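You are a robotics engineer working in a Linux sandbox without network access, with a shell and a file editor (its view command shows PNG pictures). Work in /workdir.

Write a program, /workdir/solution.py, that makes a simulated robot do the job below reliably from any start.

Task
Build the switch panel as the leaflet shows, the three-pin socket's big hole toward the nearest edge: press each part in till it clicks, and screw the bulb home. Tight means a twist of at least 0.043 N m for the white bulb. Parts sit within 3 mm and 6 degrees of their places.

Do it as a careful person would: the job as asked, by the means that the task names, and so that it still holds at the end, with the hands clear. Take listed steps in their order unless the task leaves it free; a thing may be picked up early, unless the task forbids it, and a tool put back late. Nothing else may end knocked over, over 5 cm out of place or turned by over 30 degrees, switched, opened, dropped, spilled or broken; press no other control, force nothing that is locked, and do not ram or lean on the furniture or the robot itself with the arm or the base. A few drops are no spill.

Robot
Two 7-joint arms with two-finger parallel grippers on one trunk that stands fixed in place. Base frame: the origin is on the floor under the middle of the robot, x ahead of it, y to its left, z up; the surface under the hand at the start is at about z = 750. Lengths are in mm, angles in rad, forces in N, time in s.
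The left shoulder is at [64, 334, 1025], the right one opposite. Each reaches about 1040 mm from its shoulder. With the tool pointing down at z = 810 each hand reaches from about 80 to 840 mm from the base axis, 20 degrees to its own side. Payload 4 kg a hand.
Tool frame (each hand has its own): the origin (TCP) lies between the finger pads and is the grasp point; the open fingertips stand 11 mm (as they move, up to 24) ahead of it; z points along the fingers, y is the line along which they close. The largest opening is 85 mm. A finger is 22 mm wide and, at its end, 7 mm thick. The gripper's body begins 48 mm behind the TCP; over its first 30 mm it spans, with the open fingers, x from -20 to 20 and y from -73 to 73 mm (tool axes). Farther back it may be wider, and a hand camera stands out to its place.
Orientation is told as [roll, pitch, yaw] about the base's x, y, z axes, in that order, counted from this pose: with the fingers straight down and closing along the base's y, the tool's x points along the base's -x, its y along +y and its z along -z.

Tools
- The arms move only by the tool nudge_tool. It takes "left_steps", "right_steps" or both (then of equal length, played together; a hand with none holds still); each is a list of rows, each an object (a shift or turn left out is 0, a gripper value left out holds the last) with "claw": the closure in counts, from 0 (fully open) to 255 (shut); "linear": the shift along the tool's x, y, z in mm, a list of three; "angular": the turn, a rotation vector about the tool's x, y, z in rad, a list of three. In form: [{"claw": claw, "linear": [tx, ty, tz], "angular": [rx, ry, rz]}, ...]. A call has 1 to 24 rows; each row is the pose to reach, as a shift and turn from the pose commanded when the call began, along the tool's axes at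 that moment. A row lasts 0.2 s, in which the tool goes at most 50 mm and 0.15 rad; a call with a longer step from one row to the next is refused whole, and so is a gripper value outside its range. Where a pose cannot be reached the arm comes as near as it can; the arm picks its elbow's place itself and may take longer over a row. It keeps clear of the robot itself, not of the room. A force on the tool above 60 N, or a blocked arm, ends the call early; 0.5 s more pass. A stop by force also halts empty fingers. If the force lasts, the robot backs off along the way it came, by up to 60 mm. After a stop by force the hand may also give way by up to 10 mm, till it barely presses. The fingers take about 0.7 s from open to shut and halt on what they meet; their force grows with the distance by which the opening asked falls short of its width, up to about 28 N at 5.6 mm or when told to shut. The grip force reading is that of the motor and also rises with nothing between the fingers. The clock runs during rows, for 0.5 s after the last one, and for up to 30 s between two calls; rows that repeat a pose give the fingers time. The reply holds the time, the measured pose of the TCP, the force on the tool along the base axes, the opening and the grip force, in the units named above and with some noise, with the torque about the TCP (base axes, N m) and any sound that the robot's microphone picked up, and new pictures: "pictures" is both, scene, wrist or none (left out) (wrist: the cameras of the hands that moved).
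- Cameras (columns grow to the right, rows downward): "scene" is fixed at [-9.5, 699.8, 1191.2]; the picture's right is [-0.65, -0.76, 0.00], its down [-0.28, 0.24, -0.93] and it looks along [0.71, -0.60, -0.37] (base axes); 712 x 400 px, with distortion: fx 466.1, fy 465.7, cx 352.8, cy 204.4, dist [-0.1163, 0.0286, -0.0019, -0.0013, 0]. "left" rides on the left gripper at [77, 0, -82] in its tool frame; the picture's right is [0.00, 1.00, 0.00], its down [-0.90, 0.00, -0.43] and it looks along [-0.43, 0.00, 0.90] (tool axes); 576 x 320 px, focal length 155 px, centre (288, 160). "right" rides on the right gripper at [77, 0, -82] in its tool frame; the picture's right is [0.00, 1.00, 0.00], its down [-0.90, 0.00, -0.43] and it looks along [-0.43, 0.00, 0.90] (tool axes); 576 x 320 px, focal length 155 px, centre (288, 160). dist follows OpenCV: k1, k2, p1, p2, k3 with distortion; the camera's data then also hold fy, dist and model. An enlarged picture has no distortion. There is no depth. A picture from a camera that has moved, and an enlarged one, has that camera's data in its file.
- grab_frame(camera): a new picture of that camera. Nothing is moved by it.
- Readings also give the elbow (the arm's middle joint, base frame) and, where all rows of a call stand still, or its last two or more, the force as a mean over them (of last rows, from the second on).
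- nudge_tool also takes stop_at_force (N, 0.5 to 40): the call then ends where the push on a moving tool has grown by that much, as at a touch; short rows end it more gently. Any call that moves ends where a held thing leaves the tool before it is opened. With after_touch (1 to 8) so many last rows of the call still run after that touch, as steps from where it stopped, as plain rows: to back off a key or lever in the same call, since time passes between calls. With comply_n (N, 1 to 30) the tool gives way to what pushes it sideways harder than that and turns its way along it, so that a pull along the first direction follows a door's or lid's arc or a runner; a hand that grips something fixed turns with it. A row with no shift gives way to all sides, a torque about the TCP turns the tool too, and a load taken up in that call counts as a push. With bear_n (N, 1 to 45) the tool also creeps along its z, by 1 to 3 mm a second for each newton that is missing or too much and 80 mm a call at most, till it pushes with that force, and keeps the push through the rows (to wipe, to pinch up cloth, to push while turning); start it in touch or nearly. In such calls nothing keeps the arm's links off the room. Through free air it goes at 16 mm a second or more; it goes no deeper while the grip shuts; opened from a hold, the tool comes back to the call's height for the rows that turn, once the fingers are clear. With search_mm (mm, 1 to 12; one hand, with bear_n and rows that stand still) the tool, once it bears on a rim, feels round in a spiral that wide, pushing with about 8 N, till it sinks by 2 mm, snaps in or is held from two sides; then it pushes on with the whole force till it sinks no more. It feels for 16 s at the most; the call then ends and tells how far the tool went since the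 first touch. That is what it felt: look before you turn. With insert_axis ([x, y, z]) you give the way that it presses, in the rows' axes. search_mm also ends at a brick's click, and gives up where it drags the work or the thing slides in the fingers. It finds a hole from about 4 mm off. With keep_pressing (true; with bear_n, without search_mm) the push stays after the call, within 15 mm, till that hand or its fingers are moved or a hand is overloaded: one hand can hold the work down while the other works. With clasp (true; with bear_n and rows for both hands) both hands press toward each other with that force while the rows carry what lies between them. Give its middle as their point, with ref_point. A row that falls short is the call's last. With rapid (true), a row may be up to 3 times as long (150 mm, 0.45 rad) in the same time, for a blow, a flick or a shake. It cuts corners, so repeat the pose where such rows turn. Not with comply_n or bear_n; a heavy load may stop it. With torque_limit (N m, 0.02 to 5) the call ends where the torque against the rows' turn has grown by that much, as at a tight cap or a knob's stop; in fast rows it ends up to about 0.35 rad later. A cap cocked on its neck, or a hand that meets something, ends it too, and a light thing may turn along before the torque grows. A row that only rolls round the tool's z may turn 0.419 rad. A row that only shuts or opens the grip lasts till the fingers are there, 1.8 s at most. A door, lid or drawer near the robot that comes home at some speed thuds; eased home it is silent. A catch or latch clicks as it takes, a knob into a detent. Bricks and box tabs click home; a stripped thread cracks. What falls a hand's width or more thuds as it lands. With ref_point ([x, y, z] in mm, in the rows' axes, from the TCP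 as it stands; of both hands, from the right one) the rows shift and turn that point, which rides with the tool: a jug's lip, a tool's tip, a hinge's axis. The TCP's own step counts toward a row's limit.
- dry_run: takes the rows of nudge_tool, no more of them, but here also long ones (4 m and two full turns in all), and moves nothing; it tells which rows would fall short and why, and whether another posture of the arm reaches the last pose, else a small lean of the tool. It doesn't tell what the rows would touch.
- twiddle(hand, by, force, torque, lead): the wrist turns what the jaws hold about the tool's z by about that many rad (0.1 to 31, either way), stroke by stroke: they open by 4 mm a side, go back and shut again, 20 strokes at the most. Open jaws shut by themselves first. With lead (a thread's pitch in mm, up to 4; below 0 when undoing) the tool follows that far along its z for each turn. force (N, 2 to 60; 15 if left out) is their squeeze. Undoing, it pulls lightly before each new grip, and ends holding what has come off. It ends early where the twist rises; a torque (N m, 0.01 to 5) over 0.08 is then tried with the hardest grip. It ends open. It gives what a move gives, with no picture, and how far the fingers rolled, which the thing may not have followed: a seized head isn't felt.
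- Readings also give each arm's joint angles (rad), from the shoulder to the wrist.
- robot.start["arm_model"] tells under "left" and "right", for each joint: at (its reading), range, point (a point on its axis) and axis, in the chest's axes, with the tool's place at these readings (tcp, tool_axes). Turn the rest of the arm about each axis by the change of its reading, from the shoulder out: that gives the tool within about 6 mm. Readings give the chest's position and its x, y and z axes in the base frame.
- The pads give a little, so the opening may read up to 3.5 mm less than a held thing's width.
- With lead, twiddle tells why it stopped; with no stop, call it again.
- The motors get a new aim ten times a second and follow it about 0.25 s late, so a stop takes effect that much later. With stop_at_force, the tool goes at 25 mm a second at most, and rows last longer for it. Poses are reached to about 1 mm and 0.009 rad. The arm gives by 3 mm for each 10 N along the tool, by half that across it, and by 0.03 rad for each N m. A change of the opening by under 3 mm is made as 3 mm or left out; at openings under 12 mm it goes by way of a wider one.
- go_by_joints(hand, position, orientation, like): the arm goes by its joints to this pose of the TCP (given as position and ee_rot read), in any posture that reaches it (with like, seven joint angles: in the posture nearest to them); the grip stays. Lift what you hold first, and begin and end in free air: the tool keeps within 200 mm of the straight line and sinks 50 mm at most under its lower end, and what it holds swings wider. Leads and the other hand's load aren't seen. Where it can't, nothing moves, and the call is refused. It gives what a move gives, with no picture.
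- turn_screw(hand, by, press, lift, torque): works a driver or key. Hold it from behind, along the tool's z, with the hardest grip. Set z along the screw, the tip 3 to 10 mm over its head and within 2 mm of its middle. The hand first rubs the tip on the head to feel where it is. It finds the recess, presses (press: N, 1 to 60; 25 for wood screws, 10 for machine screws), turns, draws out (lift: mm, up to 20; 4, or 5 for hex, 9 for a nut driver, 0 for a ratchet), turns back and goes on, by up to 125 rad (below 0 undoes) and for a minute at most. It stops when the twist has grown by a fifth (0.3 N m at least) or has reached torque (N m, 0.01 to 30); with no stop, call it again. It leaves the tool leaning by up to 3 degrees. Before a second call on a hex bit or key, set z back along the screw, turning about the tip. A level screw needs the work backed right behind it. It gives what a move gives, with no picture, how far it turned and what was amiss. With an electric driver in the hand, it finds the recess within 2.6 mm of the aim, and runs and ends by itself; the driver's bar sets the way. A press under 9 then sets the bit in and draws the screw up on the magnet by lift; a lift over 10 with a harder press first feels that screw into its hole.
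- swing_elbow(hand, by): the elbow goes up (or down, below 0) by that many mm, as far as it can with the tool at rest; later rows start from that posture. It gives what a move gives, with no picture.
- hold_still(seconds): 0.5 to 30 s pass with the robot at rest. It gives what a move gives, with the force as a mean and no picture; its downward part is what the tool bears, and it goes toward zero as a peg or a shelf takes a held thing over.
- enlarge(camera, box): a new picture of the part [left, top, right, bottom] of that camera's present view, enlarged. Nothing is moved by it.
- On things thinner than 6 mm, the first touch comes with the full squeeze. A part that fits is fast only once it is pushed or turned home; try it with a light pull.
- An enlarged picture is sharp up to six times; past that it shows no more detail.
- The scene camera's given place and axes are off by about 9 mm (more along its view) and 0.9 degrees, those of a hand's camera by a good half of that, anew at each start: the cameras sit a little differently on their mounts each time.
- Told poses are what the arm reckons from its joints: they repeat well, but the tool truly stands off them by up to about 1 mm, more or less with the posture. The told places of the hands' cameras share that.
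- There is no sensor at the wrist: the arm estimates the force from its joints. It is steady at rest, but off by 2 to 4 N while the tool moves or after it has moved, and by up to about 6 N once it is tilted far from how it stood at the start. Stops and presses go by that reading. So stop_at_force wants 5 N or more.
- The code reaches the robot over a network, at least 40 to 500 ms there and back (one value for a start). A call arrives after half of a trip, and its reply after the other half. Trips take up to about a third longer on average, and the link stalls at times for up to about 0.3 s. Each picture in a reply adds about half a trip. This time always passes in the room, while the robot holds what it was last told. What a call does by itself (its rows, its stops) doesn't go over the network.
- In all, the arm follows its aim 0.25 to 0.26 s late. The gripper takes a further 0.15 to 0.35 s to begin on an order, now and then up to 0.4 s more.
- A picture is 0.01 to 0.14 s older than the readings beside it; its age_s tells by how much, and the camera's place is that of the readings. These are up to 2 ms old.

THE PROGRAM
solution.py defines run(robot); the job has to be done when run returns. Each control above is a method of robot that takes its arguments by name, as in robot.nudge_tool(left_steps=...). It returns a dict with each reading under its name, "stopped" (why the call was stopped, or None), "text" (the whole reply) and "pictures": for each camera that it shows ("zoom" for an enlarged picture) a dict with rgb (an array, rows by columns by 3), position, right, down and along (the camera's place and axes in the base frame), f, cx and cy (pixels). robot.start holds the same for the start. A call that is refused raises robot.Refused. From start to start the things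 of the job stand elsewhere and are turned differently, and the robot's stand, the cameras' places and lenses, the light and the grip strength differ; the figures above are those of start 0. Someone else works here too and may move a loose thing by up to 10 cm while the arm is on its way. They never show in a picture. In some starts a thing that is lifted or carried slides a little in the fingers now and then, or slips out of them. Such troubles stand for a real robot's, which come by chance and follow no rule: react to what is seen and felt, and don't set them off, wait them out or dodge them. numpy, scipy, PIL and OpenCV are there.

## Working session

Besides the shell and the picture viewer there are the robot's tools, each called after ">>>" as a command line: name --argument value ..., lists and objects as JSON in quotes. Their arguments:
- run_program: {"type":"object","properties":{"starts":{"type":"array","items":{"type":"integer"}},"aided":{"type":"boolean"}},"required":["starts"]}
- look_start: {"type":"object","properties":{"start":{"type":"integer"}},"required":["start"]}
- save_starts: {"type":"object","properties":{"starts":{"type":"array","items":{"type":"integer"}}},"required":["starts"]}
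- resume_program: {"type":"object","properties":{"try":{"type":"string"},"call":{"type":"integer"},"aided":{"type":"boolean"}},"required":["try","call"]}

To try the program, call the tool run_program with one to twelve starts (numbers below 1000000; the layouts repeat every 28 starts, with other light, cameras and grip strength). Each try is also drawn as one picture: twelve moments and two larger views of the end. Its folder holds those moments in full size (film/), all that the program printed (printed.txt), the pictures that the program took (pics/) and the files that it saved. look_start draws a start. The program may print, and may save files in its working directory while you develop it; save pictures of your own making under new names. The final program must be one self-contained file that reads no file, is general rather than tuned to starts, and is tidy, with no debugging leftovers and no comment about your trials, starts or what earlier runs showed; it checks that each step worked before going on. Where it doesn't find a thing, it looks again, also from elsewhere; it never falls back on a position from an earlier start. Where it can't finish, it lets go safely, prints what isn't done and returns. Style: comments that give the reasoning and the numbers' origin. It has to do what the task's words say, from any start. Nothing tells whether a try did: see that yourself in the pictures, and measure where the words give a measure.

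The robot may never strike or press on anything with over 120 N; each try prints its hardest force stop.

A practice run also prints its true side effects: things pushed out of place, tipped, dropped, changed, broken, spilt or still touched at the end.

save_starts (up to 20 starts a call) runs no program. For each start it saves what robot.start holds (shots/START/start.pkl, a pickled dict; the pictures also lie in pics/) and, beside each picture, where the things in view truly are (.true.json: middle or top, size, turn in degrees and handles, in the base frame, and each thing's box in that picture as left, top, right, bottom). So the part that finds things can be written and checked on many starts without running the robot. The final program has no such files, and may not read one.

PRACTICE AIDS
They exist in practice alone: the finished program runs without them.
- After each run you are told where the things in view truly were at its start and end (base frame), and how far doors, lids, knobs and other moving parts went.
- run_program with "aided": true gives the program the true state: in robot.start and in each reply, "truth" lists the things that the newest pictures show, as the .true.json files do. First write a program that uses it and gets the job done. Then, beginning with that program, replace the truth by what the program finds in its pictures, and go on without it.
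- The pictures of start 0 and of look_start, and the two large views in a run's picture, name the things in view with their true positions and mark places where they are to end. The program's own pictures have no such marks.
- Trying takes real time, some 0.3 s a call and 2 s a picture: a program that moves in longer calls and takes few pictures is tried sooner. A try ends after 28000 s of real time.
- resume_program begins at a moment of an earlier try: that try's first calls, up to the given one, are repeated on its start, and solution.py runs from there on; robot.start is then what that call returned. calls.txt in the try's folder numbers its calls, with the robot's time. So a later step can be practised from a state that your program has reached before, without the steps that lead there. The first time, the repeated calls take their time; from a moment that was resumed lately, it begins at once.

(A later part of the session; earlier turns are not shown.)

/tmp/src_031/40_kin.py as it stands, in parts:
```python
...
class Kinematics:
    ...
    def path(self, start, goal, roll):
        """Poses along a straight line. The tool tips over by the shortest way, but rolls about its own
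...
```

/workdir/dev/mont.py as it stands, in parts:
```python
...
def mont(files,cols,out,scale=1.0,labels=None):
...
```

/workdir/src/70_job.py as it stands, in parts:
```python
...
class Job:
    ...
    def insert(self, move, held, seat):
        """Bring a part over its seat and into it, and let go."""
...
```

>>> run_program --starts '[122,123,124,125,126,127,128,129,130,131]'

```text
start 122: the program ran to its end; ended at 1253 s after 609 calls; force stops 0; side effects: none; picture: runs/035_start122/film.png
truly, at the start (base frame, mm): switch panel box middle [643.0, 2.0, 777.0], turned -98.0 degrees; white switch middle [452.0, -76.0, 762.0], turned -53.0 degrees; white switch middle [353.0, 221.0, 762.0], turned -141.0 degrees; white switch middle [472.0, 111.0, 762.0], turned 140.0 degrees; white switch middle [433.0, 365.0, 762.0], turned 125.0 degrees; white switch middle [849.0, 337.0, 762.0], turned -154.0 degrees; white switch middle [460.0, 231.0, 762.0], turned -166.0 degrees; porcelain fuse middle [752.0, 247.0, 762.0], turned -174.0 degrees; porcelain fuse middle [558.0, 269.0, 762.0], turned -119.0 degrees; porcelain fuse middle [574.0, 360.0, 762.0], turned 109.0 degrees; red indicator middle [424.0, -442.0, 762.0], turned 64.0 degrees; two-pin socket middle [656.0, -467.0, 762.0], turned 20.0 degrees; three-pin socket middle [541.0, -291.0, 762.0], turned -21.0 degrees; fan regulator middle [483.0, -170.0, 767.0], turned -175.0 degrees; batten holder middle [558.0, -449.0, 772.0], turned -88.0 degrees; blue knob middle [617.0, -283.0, 758.0], turned 45.0 degrees
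truly, at the end (base frame, mm): switch panel box middle [642.0, 3.0, 777.0], turned -98.0 degrees; white switch middle [606.0, 74.0, 791.0], turned -98.0 degrees; white switch middle [612.0, 113.0, 791.0], turned 82.0 degrees; white switch middle [600.0, 34.0, 791.0], turned -98.0 degrees; white switch middle [617.0, 153.0, 791.0], turned 82.0 degrees; white switch middle [589.0, -45.0, 791.0], turned 82.0 degrees; white switch middle [595.0, -6.0, 791.0], turned 82.0 degrees; porcelain fuse middle [698.0, 99.0, 811.0], turned 82.0 degrees; porcelain fuse middle [704.0, 141.0, 811.0], turned -97.0 degrees; porcelain fuse middle [692.0, 58.0, 811.0], turned 82.0 degrees; red indicator middle [583.0, -85.0, 790.0], turned -98.0 degrees; two-pin socket middle [577.0, -129.0, 788.0], turned -98.0 degrees; three-pin socket middle [685.0, 7.0, 788.0], turned -98.0 degrees; fan regulator middle [676.0, -55.0, 794.0], turned 82.0 degrees; batten holder middle [666.0, -128.0, 802.0], turned 83.0 degrees; blue knob middle [676.0, -55.0, 809.0], turned 128.0 degrees
Looking again: the fuse isn't in the fingers
Looking again: the left arm was stopped on its way: stopped in row 15 (left hand): the held thing left the tool; the commanded pose is now the measured one
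The panel is built.

start 123: the program ran to its end; ended at 1567 s after 742 calls; force stops 1, the hardest at 60 N; side effects: none; picture: runs/035_start123/film.png
truly, at the start (base frame, mm): switch panel box middle [429.0, -32.0, 777.0], turned 166.0 degrees; white switch middle [434.0, 169.0, 762.0], turned 80.0 degrees; white switch middle [316.0, 170.0, 762.0], turned -22.0 degrees; white switch middle [596.0, 296.0, 762.0], turned 125.0 degrees; white switch middle [501.0, 143.0, 762.0], turned -176.0 degrees; white switch middle [794.0, 349.0, 762.0], turned 30.0 degrees; white switch middle [703.0, 341.0, 762.0], turned -22.0 degrees; porcelain fuse middle [604.0, 207.0, 762.0], turned 166.0 degrees; porcelain fuse middle [704.0, 69.0, 762.0], turned -71.0 degrees; porcelain fuse middle [513.0, 271.0, 762.0], turned -109.0 degrees; red indicator middle [721.0, -114.0, 762.0], turned 139.0 degrees; two-pin socket middle [678.0, -49.0, 762.0], turned -101.0 degrees; three-pin socket middle [505.0, -236.0, 762.0], turned -109.0 degrees; fan regulator middle [548.0, -373.0, 767.0], turned -105.0 degrees; batten holder middle [786.0, -346.0, 772.0], turned -40.0 degrees; blue knob middle [716.0, -197.0, 758.0], turned -84.0 degrees
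truly, at the end (base frame, mm): switch panel box middle [426.0, -34.0, 777.0], turned 165.0 degrees; white switch middle [500.0, -7.0, 791.0], turned 166.0 degrees; white switch middle [423.0, 14.0, 791.0], turned -15.0 degrees; white switch middle [539.0, -17.0, 791.0], turned 166.0 degrees; white switch middle [578.0, -27.0, 791.0], turned 165.0 degrees; white switch middle [384.0, 24.0, 791.0], turned -14.0 degrees; white switch middle [462.0, 4.0, 791.0], turned 165.0 degrees; porcelain fuse middle [516.0, -101.0, 811.0], turned 165.0 degrees; porcelain fuse middle [557.0, -112.0, 811.0], turned 166.0 degrees; porcelain fuse middle [475.0, -91.0, 811.0], turned 166.0 degrees; red indicator middle [346.0, 34.0, 790.0], turned -15.0 degrees; two-pin socket middle [302.0, 45.0, 788.0], turned -15.0 degrees; three-pin socket middle [425.0, -78.0, 788.0], turned 165.0 degrees; fan regulator middle [365.0, -62.0, 794.0], turned -15.0 degrees; batten holder middle [293.0, -43.0, 802.0], turned 76.0 degrees; blue knob middle [365.0, -62.0, 809.0], turned 82.0 degrees
Looking again: the green plug isn't in its place
Looking again: the green plug isn't where it was seen
The panel is built.

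start 124: the program ran to its end; ended at 1202 s after 597 calls; force stops 0; side effects: none; picture: runs/035_start124/film.png
truly, at the start (base frame, mm): switch panel box middle [629.0, -37.0, 777.0], turned -81.0 degrees; white switch middle [422.0, 153.0, 762.0], turned 34.0 degrees; white switch middle [669.0, 377.0, 762.0], turned 109.0 degrees; white switch middle [718.0, 208.0, 762.0], turned 102.0 degrees; white switch middle [498.0, 223.0, 762.0], turned 16.0 degrees; white switch middle [465.0, 25.0, 762.0], turned 60.0 degrees; white switch middle [355.0, 262.0, 762.0], turned -180.0 degrees; porcelain fuse middle [679.0, 276.0, 762.0], turned 73.0 degrees; porcelain fuse middle [579.0, 334.0, 762.0], turned -62.0 degrees; porcelain fuse middle [776.0, 404.0, 762.0], turned 76.0 degrees; red indicator middle [708.0, -463.0, 762.0], turned -9.0 degrees; two-pin socket middle [597.0, -390.0, 762.0], turned -96.0 degrees; three-pin socket middle [385.0, -248.0, 762.0], turned -142.0 degrees; fan regulator middle [793.0, -265.0, 767.0], turned 172.0 degrees; batten holder middle [373.0, -418.0, 772.0], turned -49.0 degrees; blue knob middle [308.0, -254.0, 758.0], turned 71.0 degrees
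truly, at the end (base frame, mm): switch panel box middle [628.0, -37.0, 777.0], turned -80.0 degrees; white switch middle [585.0, -59.0, 791.0], turned 100.0 degrees; white switch middle [592.0, -99.0, 791.0], turned 99.0 degrees; white switch middle [579.0, -20.0, 791.0], turned -79.0 degrees; white switch middle [565.0, 59.0, 791.0], turned -80.0 degrees; white switch middle [572.0, 20.0, 791.0], turned -80.0 degrees; white switch middle [559.0, 98.0, 791.0], turned 100.0 degrees; porcelain fuse middle [652.0, 72.0, 811.0], turned -80.0 degrees; porcelain fuse middle [645.0, 114.0, 811.0], turned 100.0 degrees; porcelain fuse middle [659.0, 31.0, 811.0], turned 100.0 degrees; red indicator middle [599.0, -138.0, 791.0], turned 100.0 degrees; two-pin socket middle [606.0, -183.0, 788.0], turned 100.0 degrees; three-pin socket middle [668.0, -20.0, 788.0], turned -80.0 degrees; fan regulator middle [678.0, -81.0, 794.0], turned -80.0 degrees; batten holder middle [690.0, -154.0, 802.0], turned -170.0 degrees; blue knob middle [678.0, -81.0, 809.0], turned -175.0 degrees
Looking again: the three-pin socket isn't in the fingers
The panel is built.

start 125: the program ran to its end; ended at 1120 s after 528 calls; force stops 0; side effects: none; picture: runs/035_start125/film.png
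truly, at the start (base frame, mm): switch panel box middle [605.0, -23.0, 777.0], turned -92.0 degrees; white switch middle [378.0, 113.0, 762.0], turned 64.0 degrees; white switch middle [683.0, 379.0, 762.0], turned 50.0 degrees; white switch middle [428.0, -3.0, 762.0], turned -137.0 degrees; white switch middle [864.0, 292.0, 762.0], turned 178.0 degrees; white switch middle [415.0, 193.0, 762.0], turned 180.0 degrees; white switch middle [575.0, 338.0, 762.0], turned 163.0 degrees; porcelain fuse middle [434.0, 324.0, 762.0], turned -140.0 degrees; porcelain fuse middle [600.0, 231.0, 762.0], turned -95.0 degrees; porcelain fuse middle [792.0, 418.0, 762.0], turned -103.0 degrees; red indicator middle [578.0, -299.0, 762.0], turned 42.0 degrees; two-pin socket middle [434.0, -305.0, 762.0], turned -127.0 degrees; three-pin socket middle [550.0, -390.0, 762.0], turned -98.0 degrees; fan regulator middle [800.0, -354.0, 767.0], turned 100.0 degrees; batten holder middle [392.0, -377.0, 772.0], turned -177.0 degrees; blue knob middle [742.0, -117.0, 758.0], turned 44.0 degrees
truly, at the end (base frame, mm): switch panel box middle [605.0, -24.0, 777.0], turned -92.0 degrees; white switch middle [559.0, -37.0, 791.0], turned 87.0 degrees; white switch middle [565.0, 123.0, 791.0], turned 88.0 degrees; white switch middle [562.0, 43.0, 791.0], turned -92.0 degrees; white switch middle [560.0, 3.0, 791.0], turned -92.0 degrees; white switch middle [557.0, -77.0, 791.0], turned 88.0 degrees; white switch middle [564.0, 83.0, 791.0], turned -92.0 degrees; porcelain fuse middle [649.0, 37.0, 811.0], turned -92.0 degrees; porcelain fuse middle [651.0, 78.0, 811.0], turned 87.0 degrees; porcelain fuse middle [653.0, 120.0, 811.0], turned 88.0 degrees; red indicator middle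 [556.0, -117.0, 790.0], turned -92.0 degrees; two-pin socket middle [554.0, -162.0, 788.0], turned -92.0 degrees; three-pin socket middle [647.0, -15.0, 788.0], turned -92.0 degrees; fan regulator middle [645.0, -77.0, 794.0], turned 88.0 degrees; batten holder middle [642.0, -151.0, 802.0], turned -4.0 degrees; blue knob middle [645.0, -77.0, 809.0], turned -48.0 degrees
Looking again: the white switch isn't where it was seen
The panel is built.

start 126: the program ran to its end; ended at 1196 s after 563 calls; force stops 0; side effects: none; picture: runs/035_start126/film.png
truly, at the start (base frame, mm): switch panel box middle [648.0, 60.0, 777.0], turned -90.0 degrees; white switch middle [468.0, 143.0, 762.0], turned 98.0 degrees; white switch middle [387.0, 156.0, 762.0], turned -42.0 degrees; white switch middle [503.0, 249.0, 762.0], turned -14.0 degrees; white switch middle [751.0, 310.0, 762.0], turned -79.0 degrees; white switch middle [514.0, 470.0, 762.0], turned 91.0 degrees; white switch middle [772.0, 507.0, 762.0], turned 137.0 degrees; porcelain fuse middle [774.0, 222.0, 762.0], turned 180.0 degrees; porcelain fuse middle [641.0, 444.0, 762.0], turned 24.0 degrees; porcelain fuse middle [578.0, 358.0, 762.0], turned -50.0 degrees; red indicator middle [540.0, -222.0, 762.0], turned 87.0 degrees; two-pin socket middle [491.0, -68.0, 762.0], turned -44.0 degrees; three-pin socket middle [452.0, -275.0, 762.0], turned -123.0 degrees; fan regulator middle [385.0, -173.0, 767.0], turned -20.0 degrees; batten holder middle [560.0, -310.0, 772.0], turned 29.0 degrees; blue knob middle [778.0, 26.0, 758.0], turned 113.0 degrees
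truly, at the end (base frame, mm): switch panel box middle [647.0, 60.0, 777.0], turned -90.0 degrees; white switch middle [601.0, 125.0, 791.0], turned -91.0 degrees; white switch middle [601.0, 165.0, 791.0], turned -90.0 degrees; white switch middle [602.0, 5.0, 791.0], turned 90.0 degrees; white switch middle [602.0, 45.0, 791.0], turned 91.0 degrees; white switch middle [601.0, 205.0, 791.0], turned 90.0 degrees; white switch middle [602.0, 85.0, 791.0], turned 90.0 degrees; porcelain fuse middle [689.0, 164.0, 811.0], turned 90.0 degrees; porcelain fuse middle [689.0, 122.0, 811.0], turned 90.0 degrees; porcelain fuse middle [689.0, 206.0, 811.0], turned -90.0 degrees; red indicator middle [602.0, -35.0, 790.0], turned -90.0 degrees; two-pin socket middle [601.0, -80.0, 788.0], turned -90.0 degrees; three-pin socket middle [689.0, 70.0, 788.0], turned -90.0 degrees; fan regulator middle [689.0, 8.0, 794.0], turned 90.0 degrees; batten holder middle [689.0, -66.0, 802.0], turned -90.0 degrees; blue knob middle [689.0, 8.0, 809.0], turned 38.0 degrees
The panel is built.

start 127: the program ran to its end; ended at 1613 s after 790 calls; force stops 0; side effects: none; picture: runs/035_start127/film.png
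truly, at the start (base frame, mm): switch panel box middle [598.0, 10.0, 777.0], turned -90.0 degrees; white switch middle [402.0, -13.0, 762.0], turned -4.0 degrees; white switch middle [407.0, 345.0, 762.0], turned -10.0 degrees; white switch middle [759.0, 433.0, 762.0], turned -98.0 degrees; white switch middle [745.0, 218.0, 762.0], turned 161.0 degrees; white switch middle [686.0, 310.0, 762.0], turned 1.0 degrees; white switch middle [444.0, 66.0, 762.0], turned 55.0 degrees; porcelain fuse middle [510.0, 311.0, 762.0], turned 166.0 degrees; porcelain fuse middle [597.0, 276.0, 762.0], turned -113.0 degrees; porcelain fuse middle [747.0, 45.0, 762.0], turned 144.0 degrees; red indicator middle [599.0, -410.0, 762.0], turned 145.0 degrees; two-pin socket middle [585.0, -333.0, 762.0], turned -167.0 degrees; three-pin socket middle [501.0, -337.0, 762.0], turned -31.0 degrees; fan regulator middle [587.0, -255.0, 767.0], turned 73.0 degrees; batten holder middle [312.0, -64.0, 772.0], turned -142.0 degrees; blue knob middle [311.0, -302.0, 758.0], turned 169.0 degrees
truly, at the end (base frame, mm): switch panel box middle [597.0, 11.0, 777.0], turned -89.0 degrees; white switch middle [552.0, -44.0, 791.0], turned 91.0 degrees; white switch middle [551.0, 36.0, 791.0], turned -89.0 degrees; white switch middle [550.0, 116.0, 791.0], turned -89.0 degrees; white switch middle [551.0, 76.0, 791.0], turned -89.0 degrees; white switch middle [550.0, 156.0, 791.0], turned 91.0 degrees; white switch middle [551.0, -4.0, 791.0], turned 91.0 degrees; porcelain fuse middle [638.0, 115.0, 811.0], turned 90.0 degrees; porcelain fuse middle [637.0, 157.0, 811.0], turned 90.0 degrees; porcelain fuse middle [638.0, 74.0, 811.0], turned 91.0 degrees; red indicator middle [552.0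, -84.0, 790.0], turned -89.0 degrees; two-pin socket middle [552.0, -129.0, 788.0], turned 91.0 degrees; three-pin socket middle [639.0, 21.0, 788.0], turned -89.0 degrees; fan regulator middle [639.0, -41.0, 794.0], turned 90.0 degrees; batten holder middle [640.0, -115.0, 802.0], turned 1.0 degrees; blue knob middle [639.0, -41.0, 809.0], turned 79.0 degrees
Looking again: the left arm was stopped on its way: stopped in row 16 (left hand): the held thing left the tool; the commanded pose is now the measured one
Looking again: the batten holder doesn't come up
Looking again: the right arm was stopped on its way: stopped in row 22 (right hand): the held thing left the tool; the commanded pose is now the measured one
The panel is built.

start 128: the program ran to its end; ended at 1458 s after 609 calls; force stops 0; side effects: none; picture: runs/035_start128/film.png
truly, at the start (base frame, mm): switch panel box middle [505.0, 76.0, 777.0], turned -172.0 degrees; white switch middle [572.0, 237.0, 762.0], turned -120.0 degrees; white switch middle [538.0, 464.0, 762.0], turned -107.0 degrees; white switch middle [304.0, 316.0, 762.0], turned -146.0 degrees; white switch middle [739.0, 156.0, 762.0], turned -155.0 degrees; white switch middle [758.0, 430.0, 762.0], turned -121.0 degrees; white switch middle [794.0, 278.0, 762.0], turned -111.0 degrees; porcelain fuse middle [383.0, 236.0, 762.0], turned 102.0 degrees; porcelain fuse middle [668.0, 264.0, 762.0], turned 84.0 degrees; porcelain fuse middle [609.0, 387.0, 762.0], turned -149.0 degrees; red indicator middle [609.0, -172.0, 762.0], turned 85.0 degrees; two-pin socket middle [332.0, -263.0, 762.0], turned 91.0 degrees; three-pin socket middle [530.0, -127.0, 762.0], turned 21.0 degrees; fan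 regulator middle [415.0, -116.0, 767.0], turned -166.0 degrees; batten holder middle [603.0, -414.0, 772.0], turned 12.0 degrees; blue knob middle [687.0, -91.0, 758.0], turned -51.0 degrees
truly, at the end (base frame, mm): switch panel box middle [504.0, 76.0, 777.0], turned -172.0 degrees; white switch middle [483.0, 119.0, 791.0], turned -172.0 degrees; white switch middle [642.0, 141.0, 791.0], turned -172.0 degrees; white switch middle [443.0, 114.0, 791.0], turned -172.0 degrees; white switch middle [523.0, 125.0, 791.0], turned -172.0 degrees; white switch middle [562.0, 131.0, 791.0], turned -172.0 degrees; white switch middle [602.0, 136.0, 791.0], turned -172.0 degrees; porcelain fuse middle [572.0, 43.0, 811.0], turned -172.0 degrees; porcelain fuse middle [613.0, 48.0, 811.0], turned -172.0 degrees; porcelain fuse middle [655.0, 54.0, 811.0], turned -172.0 degrees; red indicator middle [404.0, 109.0, 791.0], turned 8.0 degrees; two-pin socket middle [359.0, 102.0, 788.0], turned 8.0 degrees; three-pin socket middle [520.0, 36.0, 788.0], turned -173.0 degrees; fan regulator middle [458.0, 27.0, 794.0], turned -172.0 degrees; batten holder middle [385.0, 17.0, 802.0], turned -171.0 degrees; blue knob middle [458.0, 27.0, 809.0], turned 137.0 degrees
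Looking again: the left arm was stopped on its way: stopped in row 3 (left hand): the held thing left the tool; the commanded pose is now the measured one
The panel is built.

start 129: the program ran to its end; ended at 1596 s after 786 calls; force stops 0; side effects: none; picture: runs/035_start129/film.png
truly, at the start (base frame, mm): switch panel box middle [598.0, -40.0, 777.0], turned -90.0 degrees; white switch middle [435.0, 125.0, 762.0], turned -57.0 degrees; white switch middle [723.0, 211.0, 762.0], turned 171.0 degrees; white switch middle [735.0, 310.0, 762.0], turned -132.0 degrees; white switch middle [554.0, 306.0, 762.0], turned 48.0 degrees; white switch middle [584.0, 219.0, 762.0], turned -127.0 degrees; white switch middle [476.0, 266.0, 762.0], turned 10.0 degrees; porcelain fuse middle [729.0, 95.0, 762.0], turned 22.0 degrees; porcelain fuse middle [835.0, 232.0, 762.0], turned 13.0 degrees; porcelain fuse middle [359.0, 245.0, 762.0], turned -1.0 degrees; red indicator middle [357.0, -93.0, 762.0], turned 19.0 degrees; two-pin socket middle [781.0, -424.0, 762.0], turned -37.0 degrees; three-pin socket middle [431.0, -294.0, 762.0], turned -46.0 degrees; fan regulator middle [560.0, -263.0, 767.0], turned -84.0 degrees; batten holder middle [612.0, -353.0, 772.0], turned -15.0 degrees; blue knob middle [569.0, -459.0, 758.0], turned -157.0 degrees
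truly, at the end (base frame, mm): switch panel box middle [594.0, -39.0, 777.0], turned -89.0 degrees; white switch middle [547.0, 25.0, 791.0], turned -89.0 degrees; white switch middle [546.0, 65.0, 791.0], turned 91.0 degrees; white switch middle [548.0, -15.0, 791.0], turned 91.0 degrees; white switch middle [549.0, -55.0, 791.0], turned 91.0 degrees; white switch middle [546.0, 105.0, 791.0], turned 91.0 degrees; white switch middle [550.0, -95.0, 791.0], turned 91.0 degrees; porcelain fuse middle [633.0, 107.0, 811.0], turned 91.0 degrees; porcelain fuse middle [634.0, 65.0, 811.0], turned 91.0 degrees; porcelain fuse middle [635.0, 24.0, 811.0], turned -89.0 degrees; red indicator middle [551.0, -135.0, 790.0], turned 91.0 degrees; two-pin socket middle [551.0, -180.0, 788.0], turned 91.0 degrees; three-pin socket middle [636.0, -28.0, 788.0], turned -89.0 degrees; fan regulator middle [637.0, -90.0, 794.0], turned 91.0 degrees; batten holder middle [639.0, -164.0, 802.0], turned -180.0 degrees; blue knob middle [637.0, -90.0, 809.0], turned 115.0 degrees
Looking again: the fuse doesn't come up
Looking again: the fuse isn't where it was seen
Looking again: the fuse isn't in the fingers
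Looking again: the left arm was stopped on its way: stopped in row 5 (left hand): the held thing left the tool; the commanded pose is now the measured one
The panel is built.

start 130: the program ran to its end; ended at 1294 s after 606 calls; force stops 0; side effects: none; picture: runs/035_start130/film.png
truly, at the start (base frame, mm): switch panel box middle [648.0, -40.0, 777.0], turned -90.0 degrees; white switch middle [480.0, 91.0, 762.0], turned -42.0 degrees; white switch middle [744.0, 290.0, 762.0], turned -161.0 degrees; white switch middle [757.0, 396.0, 762.0], turned -15.0 degrees; white switch middle [461.0, 10.0, 762.0], turned -57.0 degrees; white switch middle [627.0, 188.0, 762.0], turned -147.0 degrees; white switch middle [557.0, 278.0, 762.0], turned -147.0 degrees; porcelain fuse middle [764.0, 186.0, 762.0], turned 145.0 degrees; porcelain fuse middle [620.0, 408.0, 762.0], turned -1.0 degrees; porcelain fuse middle [442.0, 201.0, 762.0], turned -142.0 degrees; red indicator middle [558.0, -267.0, 762.0], turned 5.0 degrees; two-pin socket middle [392.0, -262.0, 762.0], turned 116.0 degrees; three-pin socket middle [638.0, -328.0, 762.0], turned -108.0 degrees; fan regulator middle [432.0, -85.0, 767.0], turned -1.0 degrees; batten holder middle [384.0, -375.0, 772.0], turned 1.0 degrees; blue knob middle [542.0, -372.0, 758.0], turned -100.0 degrees
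truly, at the end (base frame, mm): switch panel box middle [648.0, -40.0, 777.0], turned -90.0 degrees; white switch middle [602.0, 65.0, 791.0], turned -90.0 degrees; white switch middle [602.0, -15.0, 791.0], turned -90.0 degrees; white switch middle [602.0, -55.0, 791.0], turned 90.0 degrees; white switch middle [602.0, 25.0, 791.0], turned -90.0 degrees; white switch middle [602.0, -95.0, 791.0], turned 90.0 degrees; white switch middle [602.0, 105.0, 791.0], turned 90.0 degrees; porcelain fuse middle [690.0, 64.0, 811.0], turned 90.0 degrees; porcelain fuse middle [690.0, 23.0, 811.0], turned -90.0 degrees; porcelain fuse middle [690.0, 106.0, 811.0], turned 90.0 degrees; red indicator middle [602.0, -135.0, 791.0], turned -90.0 degrees; two-pin socket middle [602.0, -180.0, 788.0], turned -90.0 degrees; three-pin socket middle [690.0, -30.0, 788.0], turned -90.0 degrees; fan regulator middle [690.0, -92.0, 794.0], turned 90.0 degrees; batten holder middle [690.0, -166.0, 802.0], turned -91.0 degrees; blue knob middle [690.0, -92.0, 809.0], turned -26.0 degrees
Looking again: the fingers met something over the fuse
The panel is built.

start 131: the program ran to its end; ended at 1507 s after 745 calls; force stops 0; side effects: none; picture: runs/035_start131/film.png
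truly, at the start (base frame, mm): switch panel box middle [484.0, -16.0, 777.0], turned 74.0 degrees; white switch middle [717.0, -44.0, 762.0], turned 40.0 degrees; white switch middle [694.0, 309.0, 762.0], turned -153.0 degrees; white switch middle [659.0, 422.0, 762.0], turned 79.0 degrees; white switch middle [885.0, 284.0, 762.0], turned 142.0 degrees; white switch middle [682.0, 127.0, 762.0], turned -78.0 degrees; white switch middle [517.0, 325.0, 762.0], turned -47.0 degrees; porcelain fuse middle [683.0, 36.0, 762.0], turned -141.0 degrees; porcelain fuse middle [537.0, 223.0, 762.0], turned 152.0 degrees; porcelain fuse middle [784.0, 150.0, 762.0], turned -147.0 degrees; red indicator middle [821.0, -350.0, 762.0], turned -32.0 degrees; two-pin socket middle [409.0, -379.0, 762.0], turned 13.0 degrees; three-pin socket middle [636.0, -337.0, 762.0], turned 38.0 degrees; fan regulator middle [690.0, -152.0, 767.0], turned -154.0 degrees; batten holder middle [929.0, -410.0, 772.0], turned 23.0 degrees; blue knob middle [521.0, -272.0, 758.0], turned 140.0 degrees
truly, at the end (base frame, mm): switch panel box middle [484.0, -13.0, 777.0], turned 75.0 degrees; white switch middle [543.0, 28.0, 791.0], turned 75.0 degrees; white switch middle [491.0, -166.0, 791.0], turned 75.0 degrees; white switch middle [512.0, -88.0, 791.0], turned 75.0 degrees; white switch middle [502.0, -127.0, 791.0], turned 75.0 degrees; white switch middle [522.0, -50.0, 791.0], turned 75.0 degrees; white switch middle [532.0, -11.0, 791.0], turned 75.0 degrees; porcelain fuse middle [427.0, -63.0, 811.0], turned 76.0 degrees; porcelain fuse middle [416.0, -104.0, 811.0], turned 75.0 degrees; porcelain fuse middle [406.0, -144.0, 811.0], turned 75.0 degrees; red indicator middle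 [553.0, 66.0, 790.0], turned -105.0 degrees; two-pin socket middle [564.0, 110.0, 788.0], turned 75.0 degrees; three-pin socket middle [441.0, -12.0, 788.0], turned 75.0 degrees; fan regulator middle [456.0, 48.0, 794.0], turned -105.0 degrees; batten holder middle [475.0, 119.0, 802.0], turned 75.0 degrees; blue knob middle [456.0, 48.0, 809.0], turned -145.0 degrees
Looking again: the batten holder isn't where it was seen
Looking again: the right arm fell short of a pose
Looking again: the right arm fell short of a pose
The panel is built.
```

```bash
cd /workdir && ls runs/035_start122 runs/035_start122/film; cp solution.py /tmp/sol_035.py; cat dev/mont.py; ls view | tail -20
```

```text
runs/035_start122:
calls.txt
film
film.png
pics
printed.txt
solution.py

runs/035_start122/film:
00_0s.png
01_37s.png
02_65s.png
03_133s.png
04_222s.png
05_285s.png
06_398s.png
07_500s.png
08_692s.png
09_946s.png
10_1056s.png
11_1253s.png
import sys,cv2,numpy as np
def mont(files,cols,out,scale=1.0,labels=None):
    ims=[cv2.imread(f) if isinstance(f,str) else f for f in files]
    ims=[cv2.resize(i,None,fx=scale,fy=scale,interpolation=cv2.INTER_CUBIC if scale>1 else cv2.INTER_AREA) for i in ims]
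    h=max(i.shape[0] for i in ims);w=max(i.shape[1] for i in ims)
    rows=(len(ims)+cols-1)//cols
    M=np.zeros((rows*h,cols*w,3),np.uint8)
    for k,i in enumerate(ims):
        i=i.copy()
        if labels: cv2.putText(i,str(labels[k]),(4,16),0,0.55,(0,255,255),1,cv2.LINE_AA)
        M[k//cols*h:k//cols*h+i.shape[0],k%cols*w:k%cols*w+i.shape[1]]=i
    cv2.imwrite(out,M)
if __name__=='__main__':
    fs=sys.argv[4:]
    mont(fs,int(sys.argv[2]),sys.argv[1],float(sys.argv[3]),[f.split('/')[-1][:-4] for f in fs])
h17.png
h18.png
h19.png
h2.png
h20.png
h21.png
h22.png
h23.png
h24.png
h25.png
h26.png
h27.png
h3.png
h4.png
h5.png
h6.png
h7.png
h8.png
h9.png
m.png
```

View /workdir/runs/035_start123/film.png

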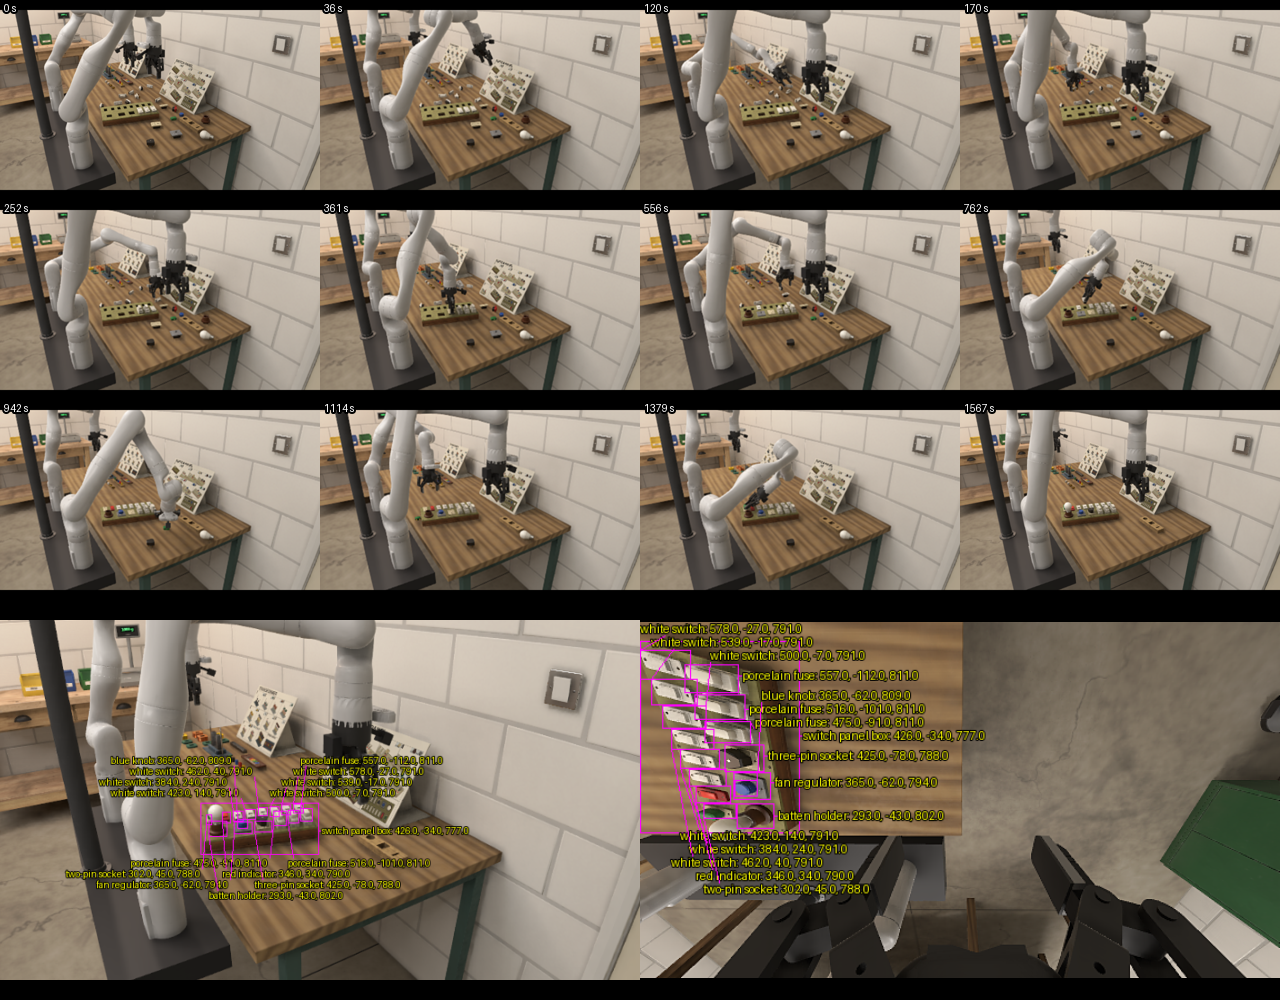

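```bash
cd /workdir && cat > dev/ends.py <<'E'
import sys,glob,os,cv2,numpy as np
sys.path.insert(0,'dev');from mont import mont
runs=sorted(glob.glob('runs/%s_*'%sys.argv[1]));ims=[];lab=[]
for r in runs:
    F=sorted(glob.glob(r+'/pics/*_zoom.png'),key=lambda f:int(os.path.basename(f).split('_')[0]))
    ims.append(cv2.imread(F[-2]));lab.append(r[-8:])
mont(ims,3,'view/m.png',0.85,lab)
E
python3 dev/ends.py 035; for d in runs/035_*; do echo $d; grep -E "twiddle" $d/calls.txt | tail -3 | cut -c1-260; done | head -20
```

```text
runs/035_start122
602 1231.9 s twiddle
603 1244.9 s twiddle
runs/035_start123
735 1546.2 s twiddle
736 1558.9 s twiddle
runs/035_start124
590 1182.0 s twiddle
591 1194.7 s twiddle
runs/035_start125
521 1098.0 s twiddle
522 1110.2 s twiddle
runs/035_start126
556 1174.7 s twiddle
557 1187.9 s twiddle
runs/035_start127
783 1592.5 s twiddle
784 1604.8 s twiddle
runs/035_start128
602 1436.3 s twiddle
```

View /workdir/view/m.png

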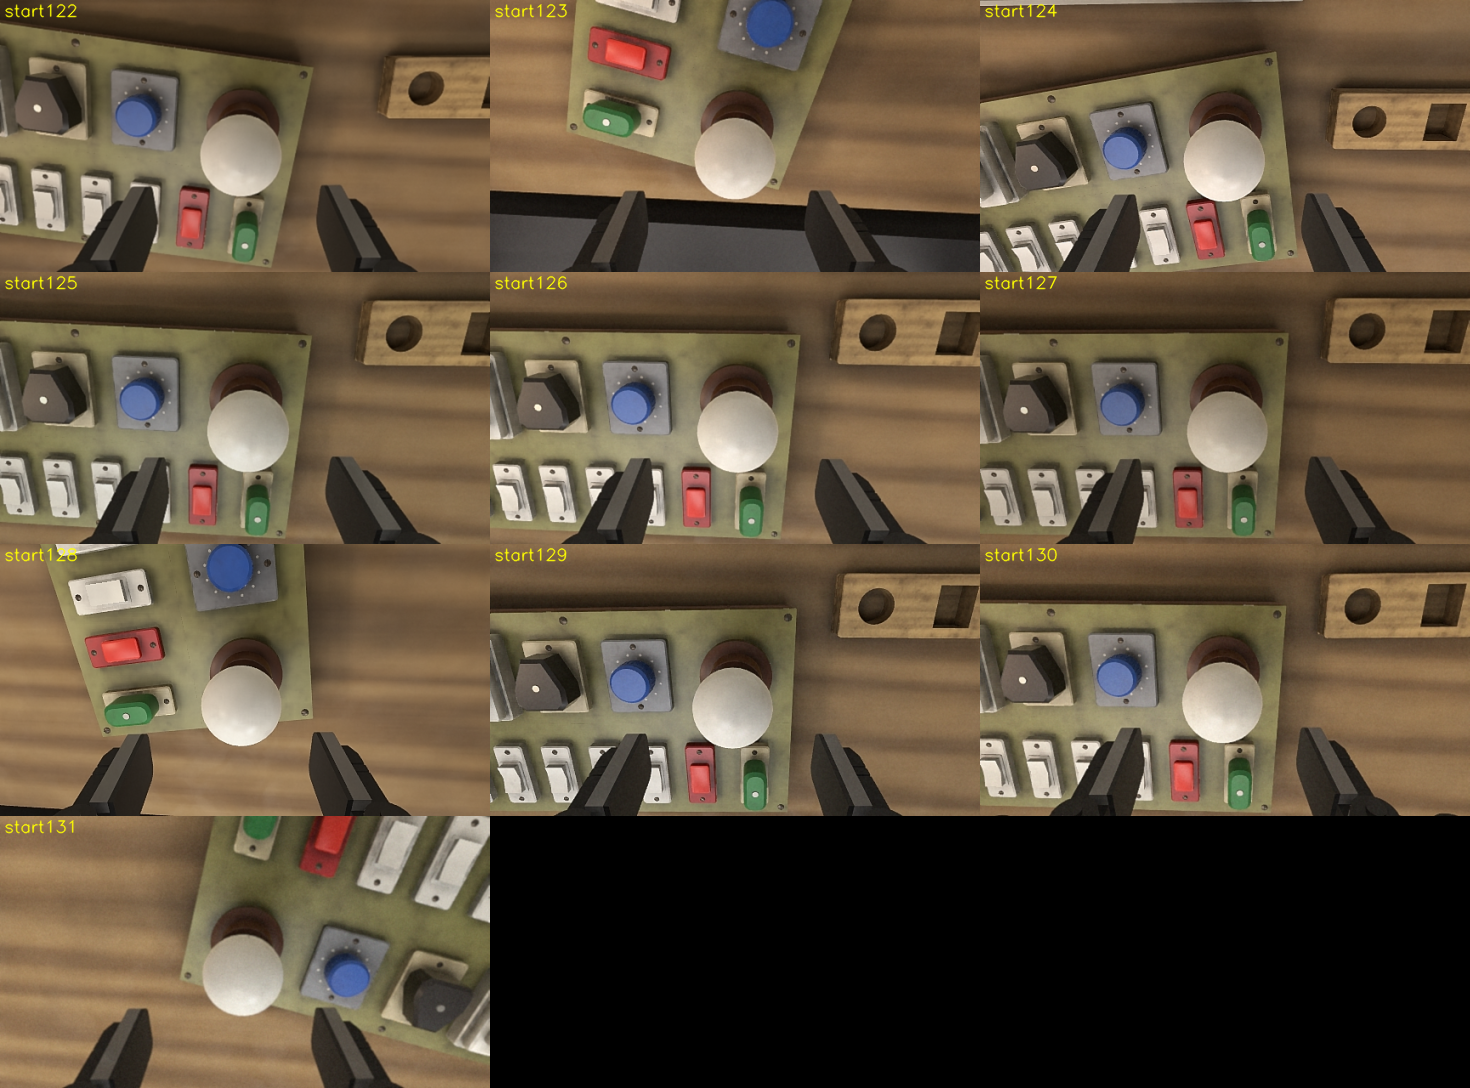

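```bash
cd /workdir && head -5 runs/035_start123/calls.txt; grep -vE "nudge_tool$|enlarge$" runs/035_start123/calls.txt | tail -30 | cut -c1-200; ls runs/035_start123/pics | tail -150 | grep png | tr '\n' ' '; cat src/60_plan.py
```

```text
1 5.4 s nudge_tool
2 7.1 s nudge_tool
3 12.6 s nudge_tool
4 14.3 s nudge_tool
5 15.3 s nudge_tool
60 123.8 s swing_elbow
132 281.6 s go_by_joints
213 453.3 s swing_elbow
242 504.9 s swing_elbow
295 596.2 s swing_elbow
309 623.9 s swing_elbow
349 699.7 s swing_elbow
439 872.6 s swing_elbow
627 1230.2 s swing_elbow
735 1546.2 s twiddle
736 1558.9 s twiddle
597_zoom.png 598_zoom.png 599_zoom.png 601_zoom.png 602_zoom.png 603_zoom.png 605_zoom.png 606_zoom.png 607_zoom.png 609_zoom.png 611_zoom.png 614_zoom.png 616_zoom.png 620_zoom.png 622_zoom.png 624_zoom.png 626_zoom.png 628_zoom.png 630_zoom.png 632_zoom.png 634_zoom.png 636_zoom.png 638_zoom.png 648_zoom.png 653_zoom.png 654_zoom.png 655_zoom.png 657_zoom.png 658_zoom.png 659_zoom.png 661_zoom.png 662_zoom.png 663_zoom.png 665_zoom.png 666_zoom.png 667_zoom.png 670_zoom.png 671_zoom.png 672_zoom.png 674_zoom.png 675_zoom.png 676_zoom.png 678_zoom.png 679_zoom.png 680_zoom.png 683_zoom.png 684_zoom.png 685_zoom.png 687_zoom.png 690_zoom.png 693_zoom.png 695_zoom.png 697_zoom.png 700_zoom.png 702_zoom.png 704_zoom.png 706_zoom.png 712_zoom.png 719_zoom.png 725_zoom.png 732_zoom.png 739_zoom.png 740_zoom.png 753_zoom.png 759_zoom.png 760_zoom.png 769_zoom.png 772_zoom.png 779_zoom.png 780_zoom.png 788_zoom.png 789_zoom.png 790_zoom.png 799_zoom.png 800_zoom.png 

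# ----------------------------------------------------------------------------------------------
# Choosing the arm, the grip and the way
# ----------------------------------------------------------------------------------------------

# Choices go by a cost. It is 0 for a plain grip from above within easy reach; a joint at its limit adds 2,
# and so much is also about the cost of setting a part down and taking it anew.
STOP_OVER = 1.8
# Fingers that let go and rise straight up must close along a nearly level line. To take a part that has fallen
# askew they may slant more: however it lies, one of its three axes has a slope under 0.58.
LEVEL, SLANTING = 0.33, 0.6
# Leans of the tool for a look from above, the best first: the camera looks 0.44 rad lower than the tool points.
OVERHEAD = (-0.2, -0.45, -0.7, 0.1)

# A part is taken by an arm with a grip and brought to a goal. If that is a seat, the hand has room to
# bring it to within short mm of there, and place is its entry in STEPS; else it is set down to be taken anew.
Move = namedtuple("Move", "cost part arm grip goal place short")


class Part:
    """A loose part. doubt scales how far its pose may be off; aligned tells that its turn has been measured
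    by a look of its own, which only the holder and the bulb need; suspect, that work on it has begun."""

    def __init__(self, kind, T):
        self.kind, self.suspect = kind, False
        self.move_to(T, 1.0)

    def move_to(self, T, doubt):
        self.pose, self.doubt, self.aligned = T, doubt, False


def holding(arms, grips, poses, heights, slack, slope=LEVEL):
    """For a part at each of some poses and each of its grips: the cost for each arm (inf if it can't), and
    the fingers' clearance when they are shut on the part or slack mm wider. The line along which they close
    may rise by slope."""
    shape = len(poses), len(grips)
    tools = (np.array(poses)[:, None] @ np.array([grip.pose for grip in grips])).reshape(-1, 4, 4)
    widths = np.tile([grip.width for grip in grips], len(poses))
    lean = angle_between(tools[:, :3, 2], -Z)
    cost, room = np.full((len(arms), len(tools)), np.inf), np.full(len(tools), -np.inf)
    level = (lean < 1.0) & (np.abs(tools[:, 2, 1]) < slope)
    for own, arm in zip(cost, arms):
        strain = np.maximum(*(arm.kinematics.strain(shifted(tools[level], Z * up)) for up in (0, HOVER)))
        own[level] = 2 * strain + 0.6 * lean[level] ** 2
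        for T in arm.tried:   # what has been tried has not worked
            own += 0.7 * np.all(np.abs(tools - T) < (0.3, 0.3, 0.3, 25), axis=(1, 2))
    reached = np.isfinite(cost).any(0)
    for width in set(widths[reached]):
        some = reached & (widths == width)
        front, back = np.min([heights.clearance(tools[some], min(w, 85)) for w in (width, width + slack)], axis=0)
        room[some] = np.where(back > 0, front, -np.inf)
    # A camera on the low side of a leaning hand sees little of what the hand comes down on.
    cost += 0.3 * np.maximum(-tools[:, 2, 0], 0) + 6 * np.maximum(np.abs(tools[:, 2, 1]) - LEVEL, 0)
    return cost.reshape(-1, *shape), room.reshape(shape)


def on_table(arms, grips, poses, heights, slack, slope=LEVEL):
    """The costs (arms, poses, grips) of taking a part up or setting it down."""
    cost, room = holding(arms, grips, poses, heights, slack, slope)
    return np.where(room > 0, cost + 0.3 * np.clip(1 - room / 3, 0, 1), np.inf)


def at_seat(arms, kind, poses, heights):
    """The costs of putting a part in, and by how much the hand falls short. Once it is nearly half way
    in it stays, and the fingertips can press it home."""
    cost, room = holding(arms, kind.grips, poses, heights, 10)
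    short = np.maximum(0.5 - room, 0)
    low_camera = np.maximum(-(poses[:, None, 2, :3] * [grip.pose[:3, 0] for grip in kind.grips]).sum(-1), 0)
    allowed = 0.58 * kind.depth if kind.presses else 0
    # A plug that is let go half way in tends to jam on its pins.
    cost += (2.0 if kind in (GREEN_PLUG, BLACK_PLUG) else 0.3) * (short > 0) + np.minimum(short, 20) / kind.depth
    return np.where(short <= allowed, cost + 1.2 * low_camera, np.inf), short


def clear_spots(heights, top):
    """Places to set a part down at: for five regions within easy reach, the one with most room round it."""
    room = cv2.distanceTransform((top & (heights.top <= TABLE)).astype(np.uint8), cv2.DIST_L2, 3) * CELL
    spots = set()
    for anchor in ((420, 250), (420, 0), (420, -250), (620, 280), (620, -280)):
        merit = np.minimum(room, 110) - 0.25 * np.linalg.norm(GROUND[..., :2] - anchor, axis=-1)
        spots.add(np.argmax(np.where(room > 48, merit, -np.inf)))
    return GROUND.reshape(-1, 3)[list(spots)]


def plan(arms, parts, places, panel, heights_without, top, ways, slack):
    """The cheapest first move toward bringing one of some parts, all of one kind, to one of its places.
    Where no grip suits both the part's pose and a seat, it is set down on the way, lying in one of some ways."""
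    kind = parts[0].kind
    grip_costs = np.array([grip.cost for grip in kind.grips])
    goals = np.array([T for _, at in places for T in seats(kind, panel @ pose(at))])
    heights = heights_without(parts[0] if len(parts) == 1 else None)
    ends, short = at_seat(arms, kind, goals, heights)
    starts = np.concatenate([on_table(arms, kind.grips, [part.pose], heights_without(part), slack, SLANTING)
                             for part in parts], axis=1)
    starts += grip_costs + np.array([0.25 * arm.parked() for arm in arms])[:, None, None]
    if (starts.min(1) + ends.min(1)).min() > STOP_OVER + 0.3:
        rests = np.array([pose(spot) @ turn(Z * k * np.pi / 6) @ rest for spot in clear_spots(heights, top)
                          for rest in ways for k in range(12 if rest[2, 2] < 0.999 else max(12 // kind.turns, 1))])
        between = on_table(arms, kind.grips, rests, heights, slack)
        goals, ends = np.concatenate([goals, rests]), np.concatenate([ends, between + np.inf], axis=1)
        for _ in range(3):   # each round allows one more stop on the way
            onward = (between + grip_costs + ends.min(1, keepdims=True)).min((0, 2))
            ends[:, len(short):] = between + STOP_OVER + onward[:, None]
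    total = starts.min(1) + ends.min(1)
    arm, grip = np.unravel_index(total.argmin(), total.shape)
    part, goal = starts[arm, :, grip].argmin(), ends[arm, :, grip].argmin()
    seat = (places[goal // kind.turns], short[goal, grip]) if goal < len(short) else (None, 0.0)
    return Move(total.min(), parts[part], arms[arm], kind.grips[grip], goals[goal], *seat)


def plan_rough(arms, part, heights, top):
    """For a part that no grip suits where it lies: a grip that is askew about the vertical, or shallower. The
    part may or may not turn into line as the fingers shut, so it is only moved to a clear spot."""
    up = part.pose[2, :3]
    grips = [Grip(pose(grip.centre + higher * up) @ turn(up * a) @ pose(-grip.centre) @ grip.pose, grip.centre,
                  round(grip.width + 22 * abs(a)), grip.cost + 4 * abs(a) + 0.5 * higher, True)
             for grip in part.kind.grips for a in np.linspace(-0.45, 0.45, 7) for higher in (0, 2.5)]
    goals = [pose(spot) @ turn(Z * k * np.pi / 4) @ resting(part.kind.solids, up)
             for spot in clear_spots(heights, top) for k in range(8)]
    starts = on_table(arms, grips, [part.pose], heights, 10)[:, 0] + [grip.cost for grip in grips]
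    usable = np.flatnonzero(np.isfinite(starts.min(0)))
    if not len(usable):
        raise Trouble(f"no hand can get at the {part.kind.name}")
    total = starts[:, None, usable] + on_table(arms, [grips[k] for k in usable], goals, heights, 10)
    arm, goal, grip = np.unravel_index(total.argmin(), total.shape)
    return Move(total.min(), part, arms[arm], grips[usable[grip]], goals[goal], None, 0.0)


def plan_drag(arms, part, panel, heights, top):
    """For a part that no grip suits where it lies: an arm, the pose of its shut fingertips on the part's top,
    and the shift by which they can draw it to where it can be taken. None if there is no such way, or if the
    part would roll away under them."""
    kind = part.kind
    above = apply(part.pose, kind.solids[0].centre) + 100 * Z
    if (kind.turns > 2 and abs(part.pose[2, 2]) < 0.9) or support(panel, above) > TABLE:
        return None
    crown = above - Z * cast([(kind.solids, part.pose)], above, -Z[None])[0][0]
    tips = [grip for a in np.radians(range(0, 180, 15)) for grip in fingertips(0, (np.cos(a), np.sin(a), 0), 0)]
    inland, least, best = ~grown(~top, 50), np.inf, None
    for length, a in product((40, 80, 120), np.radians(range(0, 360, 20))):
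        way = np.linspace(0, length, 7)[1:, None] * (np.cos(a), np.sin(a), 0)
        poses = np.array([shifted(part.pose, by) for by in way])
        if at_pixels(inland, cells(crown + way[-1])) and heights.over(heights.top, poses, kind.points).min() > -3:
            cost = on_table(arms, tips, [pose(crown + by) for by in (0, *way[1::2])], heights, 0).max(1) + length / 200
            # It may lag behind, so there should be a grip for it a little short of the end as well.
            taking = on_table(arms, kind.grips, poses[-2:], heights, 16) + [grip.cost for grip in kind.grips]
            cost += taking.min((0, 2)).max()
            arm, grip = np.unravel_index(cost.argmin(), cost.shape)
            if cost.min() < least:
                least, best = cost.min(), (arms[arm], pose(crown) @ tips[grip].pose, way[-1])
    return best


def best_hold(arms, grips, poses, heights, slack, extra=0.0):
    """The easiest of some grips on a thing at any of some poses: the arm, the tool's pose and the grip."""
    cost, room = holding(arms, grips, poses, heights, slack)
    cost += np.array([0.5 * arm.parked() for arm in arms])[:, None, None] + [grip.cost for grip in grips] + extra
    cost = np.where(room > 0, cost, np.inf)
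    if not np.isfinite(cost.min()):
        raise Trouble("no arm has room or reach")
    arm, T, grip = np.unravel_index(cost.argmin(), cost.shape)
    tool = poses[T] @ grips[grip].pose
    arms[arm].tried.append(tool)
    return arms[arm], tool, grips[grip]


def standpoint(arms, point, leans, heights):
    """The best_hold for looking at a point from 215 mm, where the hand is well clear of what lies there: with the
    tool leaning by one of some angles, the best first, from any side that nothing hides."""
    lens, poses = arms[0].lens, np.array([pose(point) @ turn(Z * k * np.pi / 12) for k in range(24)])
    tools = [leaning((0, 0, 0), (lean, 0), 0) for lean in leans]
    tools = [shifted(tool, -apply(tool @ lens, 215 * Z)) for tool in tools]
    sights = [np.linspace(0.15, 1, 40)[:, None] * (tool @ lens)[:3, 3] for tool in tools]
    hidden = np.transpose([heights.over(heights.wide, poses, sight) < 0 for sight in sights])
    grips = [Grip(tool, None, 85, rank) for rank, tool in enumerate(tools)]
    return best_hold(arms, grips, poses, heights, 0, 5 * hidden)


def over_ball(arms, ball):
    """An arm, its pose on the bulb's ball, and one over that to look from. To turn the bulb the tool must be
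    within some 5 degrees of upright, so it leans no more than the reach asks for."""
    for lean, arm in product(np.radians(range(15)), sorted(arms, key=lambda arm: arm.parked())):
        outward = unit((ball - arm.kinematics.shoulder)[:2])
        tool, hover = (leaning(ball + up * Z, (lean + more) * outward) @ pose((16 - tip(BALL)) * Z)
                       for up, more in ((0, 0), (55, 0.12)))
        if np.isfinite(arm.kinematics.strain(np.array([tool, hover]))).all():
            return arm, tool, hover
    raise Trouble("no arm reaches the bulb")
```

```bash
cd /workdir && ls runs/035_start123/pics | grep png | sed 's/_zoom.png//' | sort -n | tr '\n' ' ' | tail -c 900; echo; P=runs/035_start123/pics; python3 dev/mont.py view/m.png 4 0.62 $(ls $P/*_zoom.png | sort -t/ -k4 -n | awk -F/ '{n=$4+0; if((n>=515&&n<=575)||(n>=609&&n<=650)||(n>=697&&n<=741))print}' | head -60 | awk 'NR<=14 || NR>30')
```

```text
000_left.png 000_right.png 000_scene.png 008 009 010 013 014 015 017 018 019 022 023 024 028 029 030 032 033 034 037 038 039 041 042 043 046 049 053 056 060 068 076 084 085 098 105 113 125 126 139 145 152 162 169 170 180 188 194 195 196 205 206 208 215 216 226 232 233 243 251 252 261 268 274 282 288 289 300 306 313 319 320 331 338 345 353 354 363 370 377 383 385 395 402 409 416 424 425 434 441 448 449 457 463 469 477 478 489 496 504 505 513 519 527 534 535 541 542 553 562 569 570 576 577 578 580 581 582 584 585 586 588 589 590 593 594 595 597 598 599 601 602 603 605 606 607 609 611 614 616 620 622 624 626 628 630 632 634 636 638 648 653 654 655 657 658 659 661 662 663 665 666 667 670 671 672 674 675 676 678 679 680 683 684 685 687 690 693 695 697 700 702 704 706 712 719 725 732 739 740 753 759 760 769 772 779 780 788 789 790 799 800 
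```

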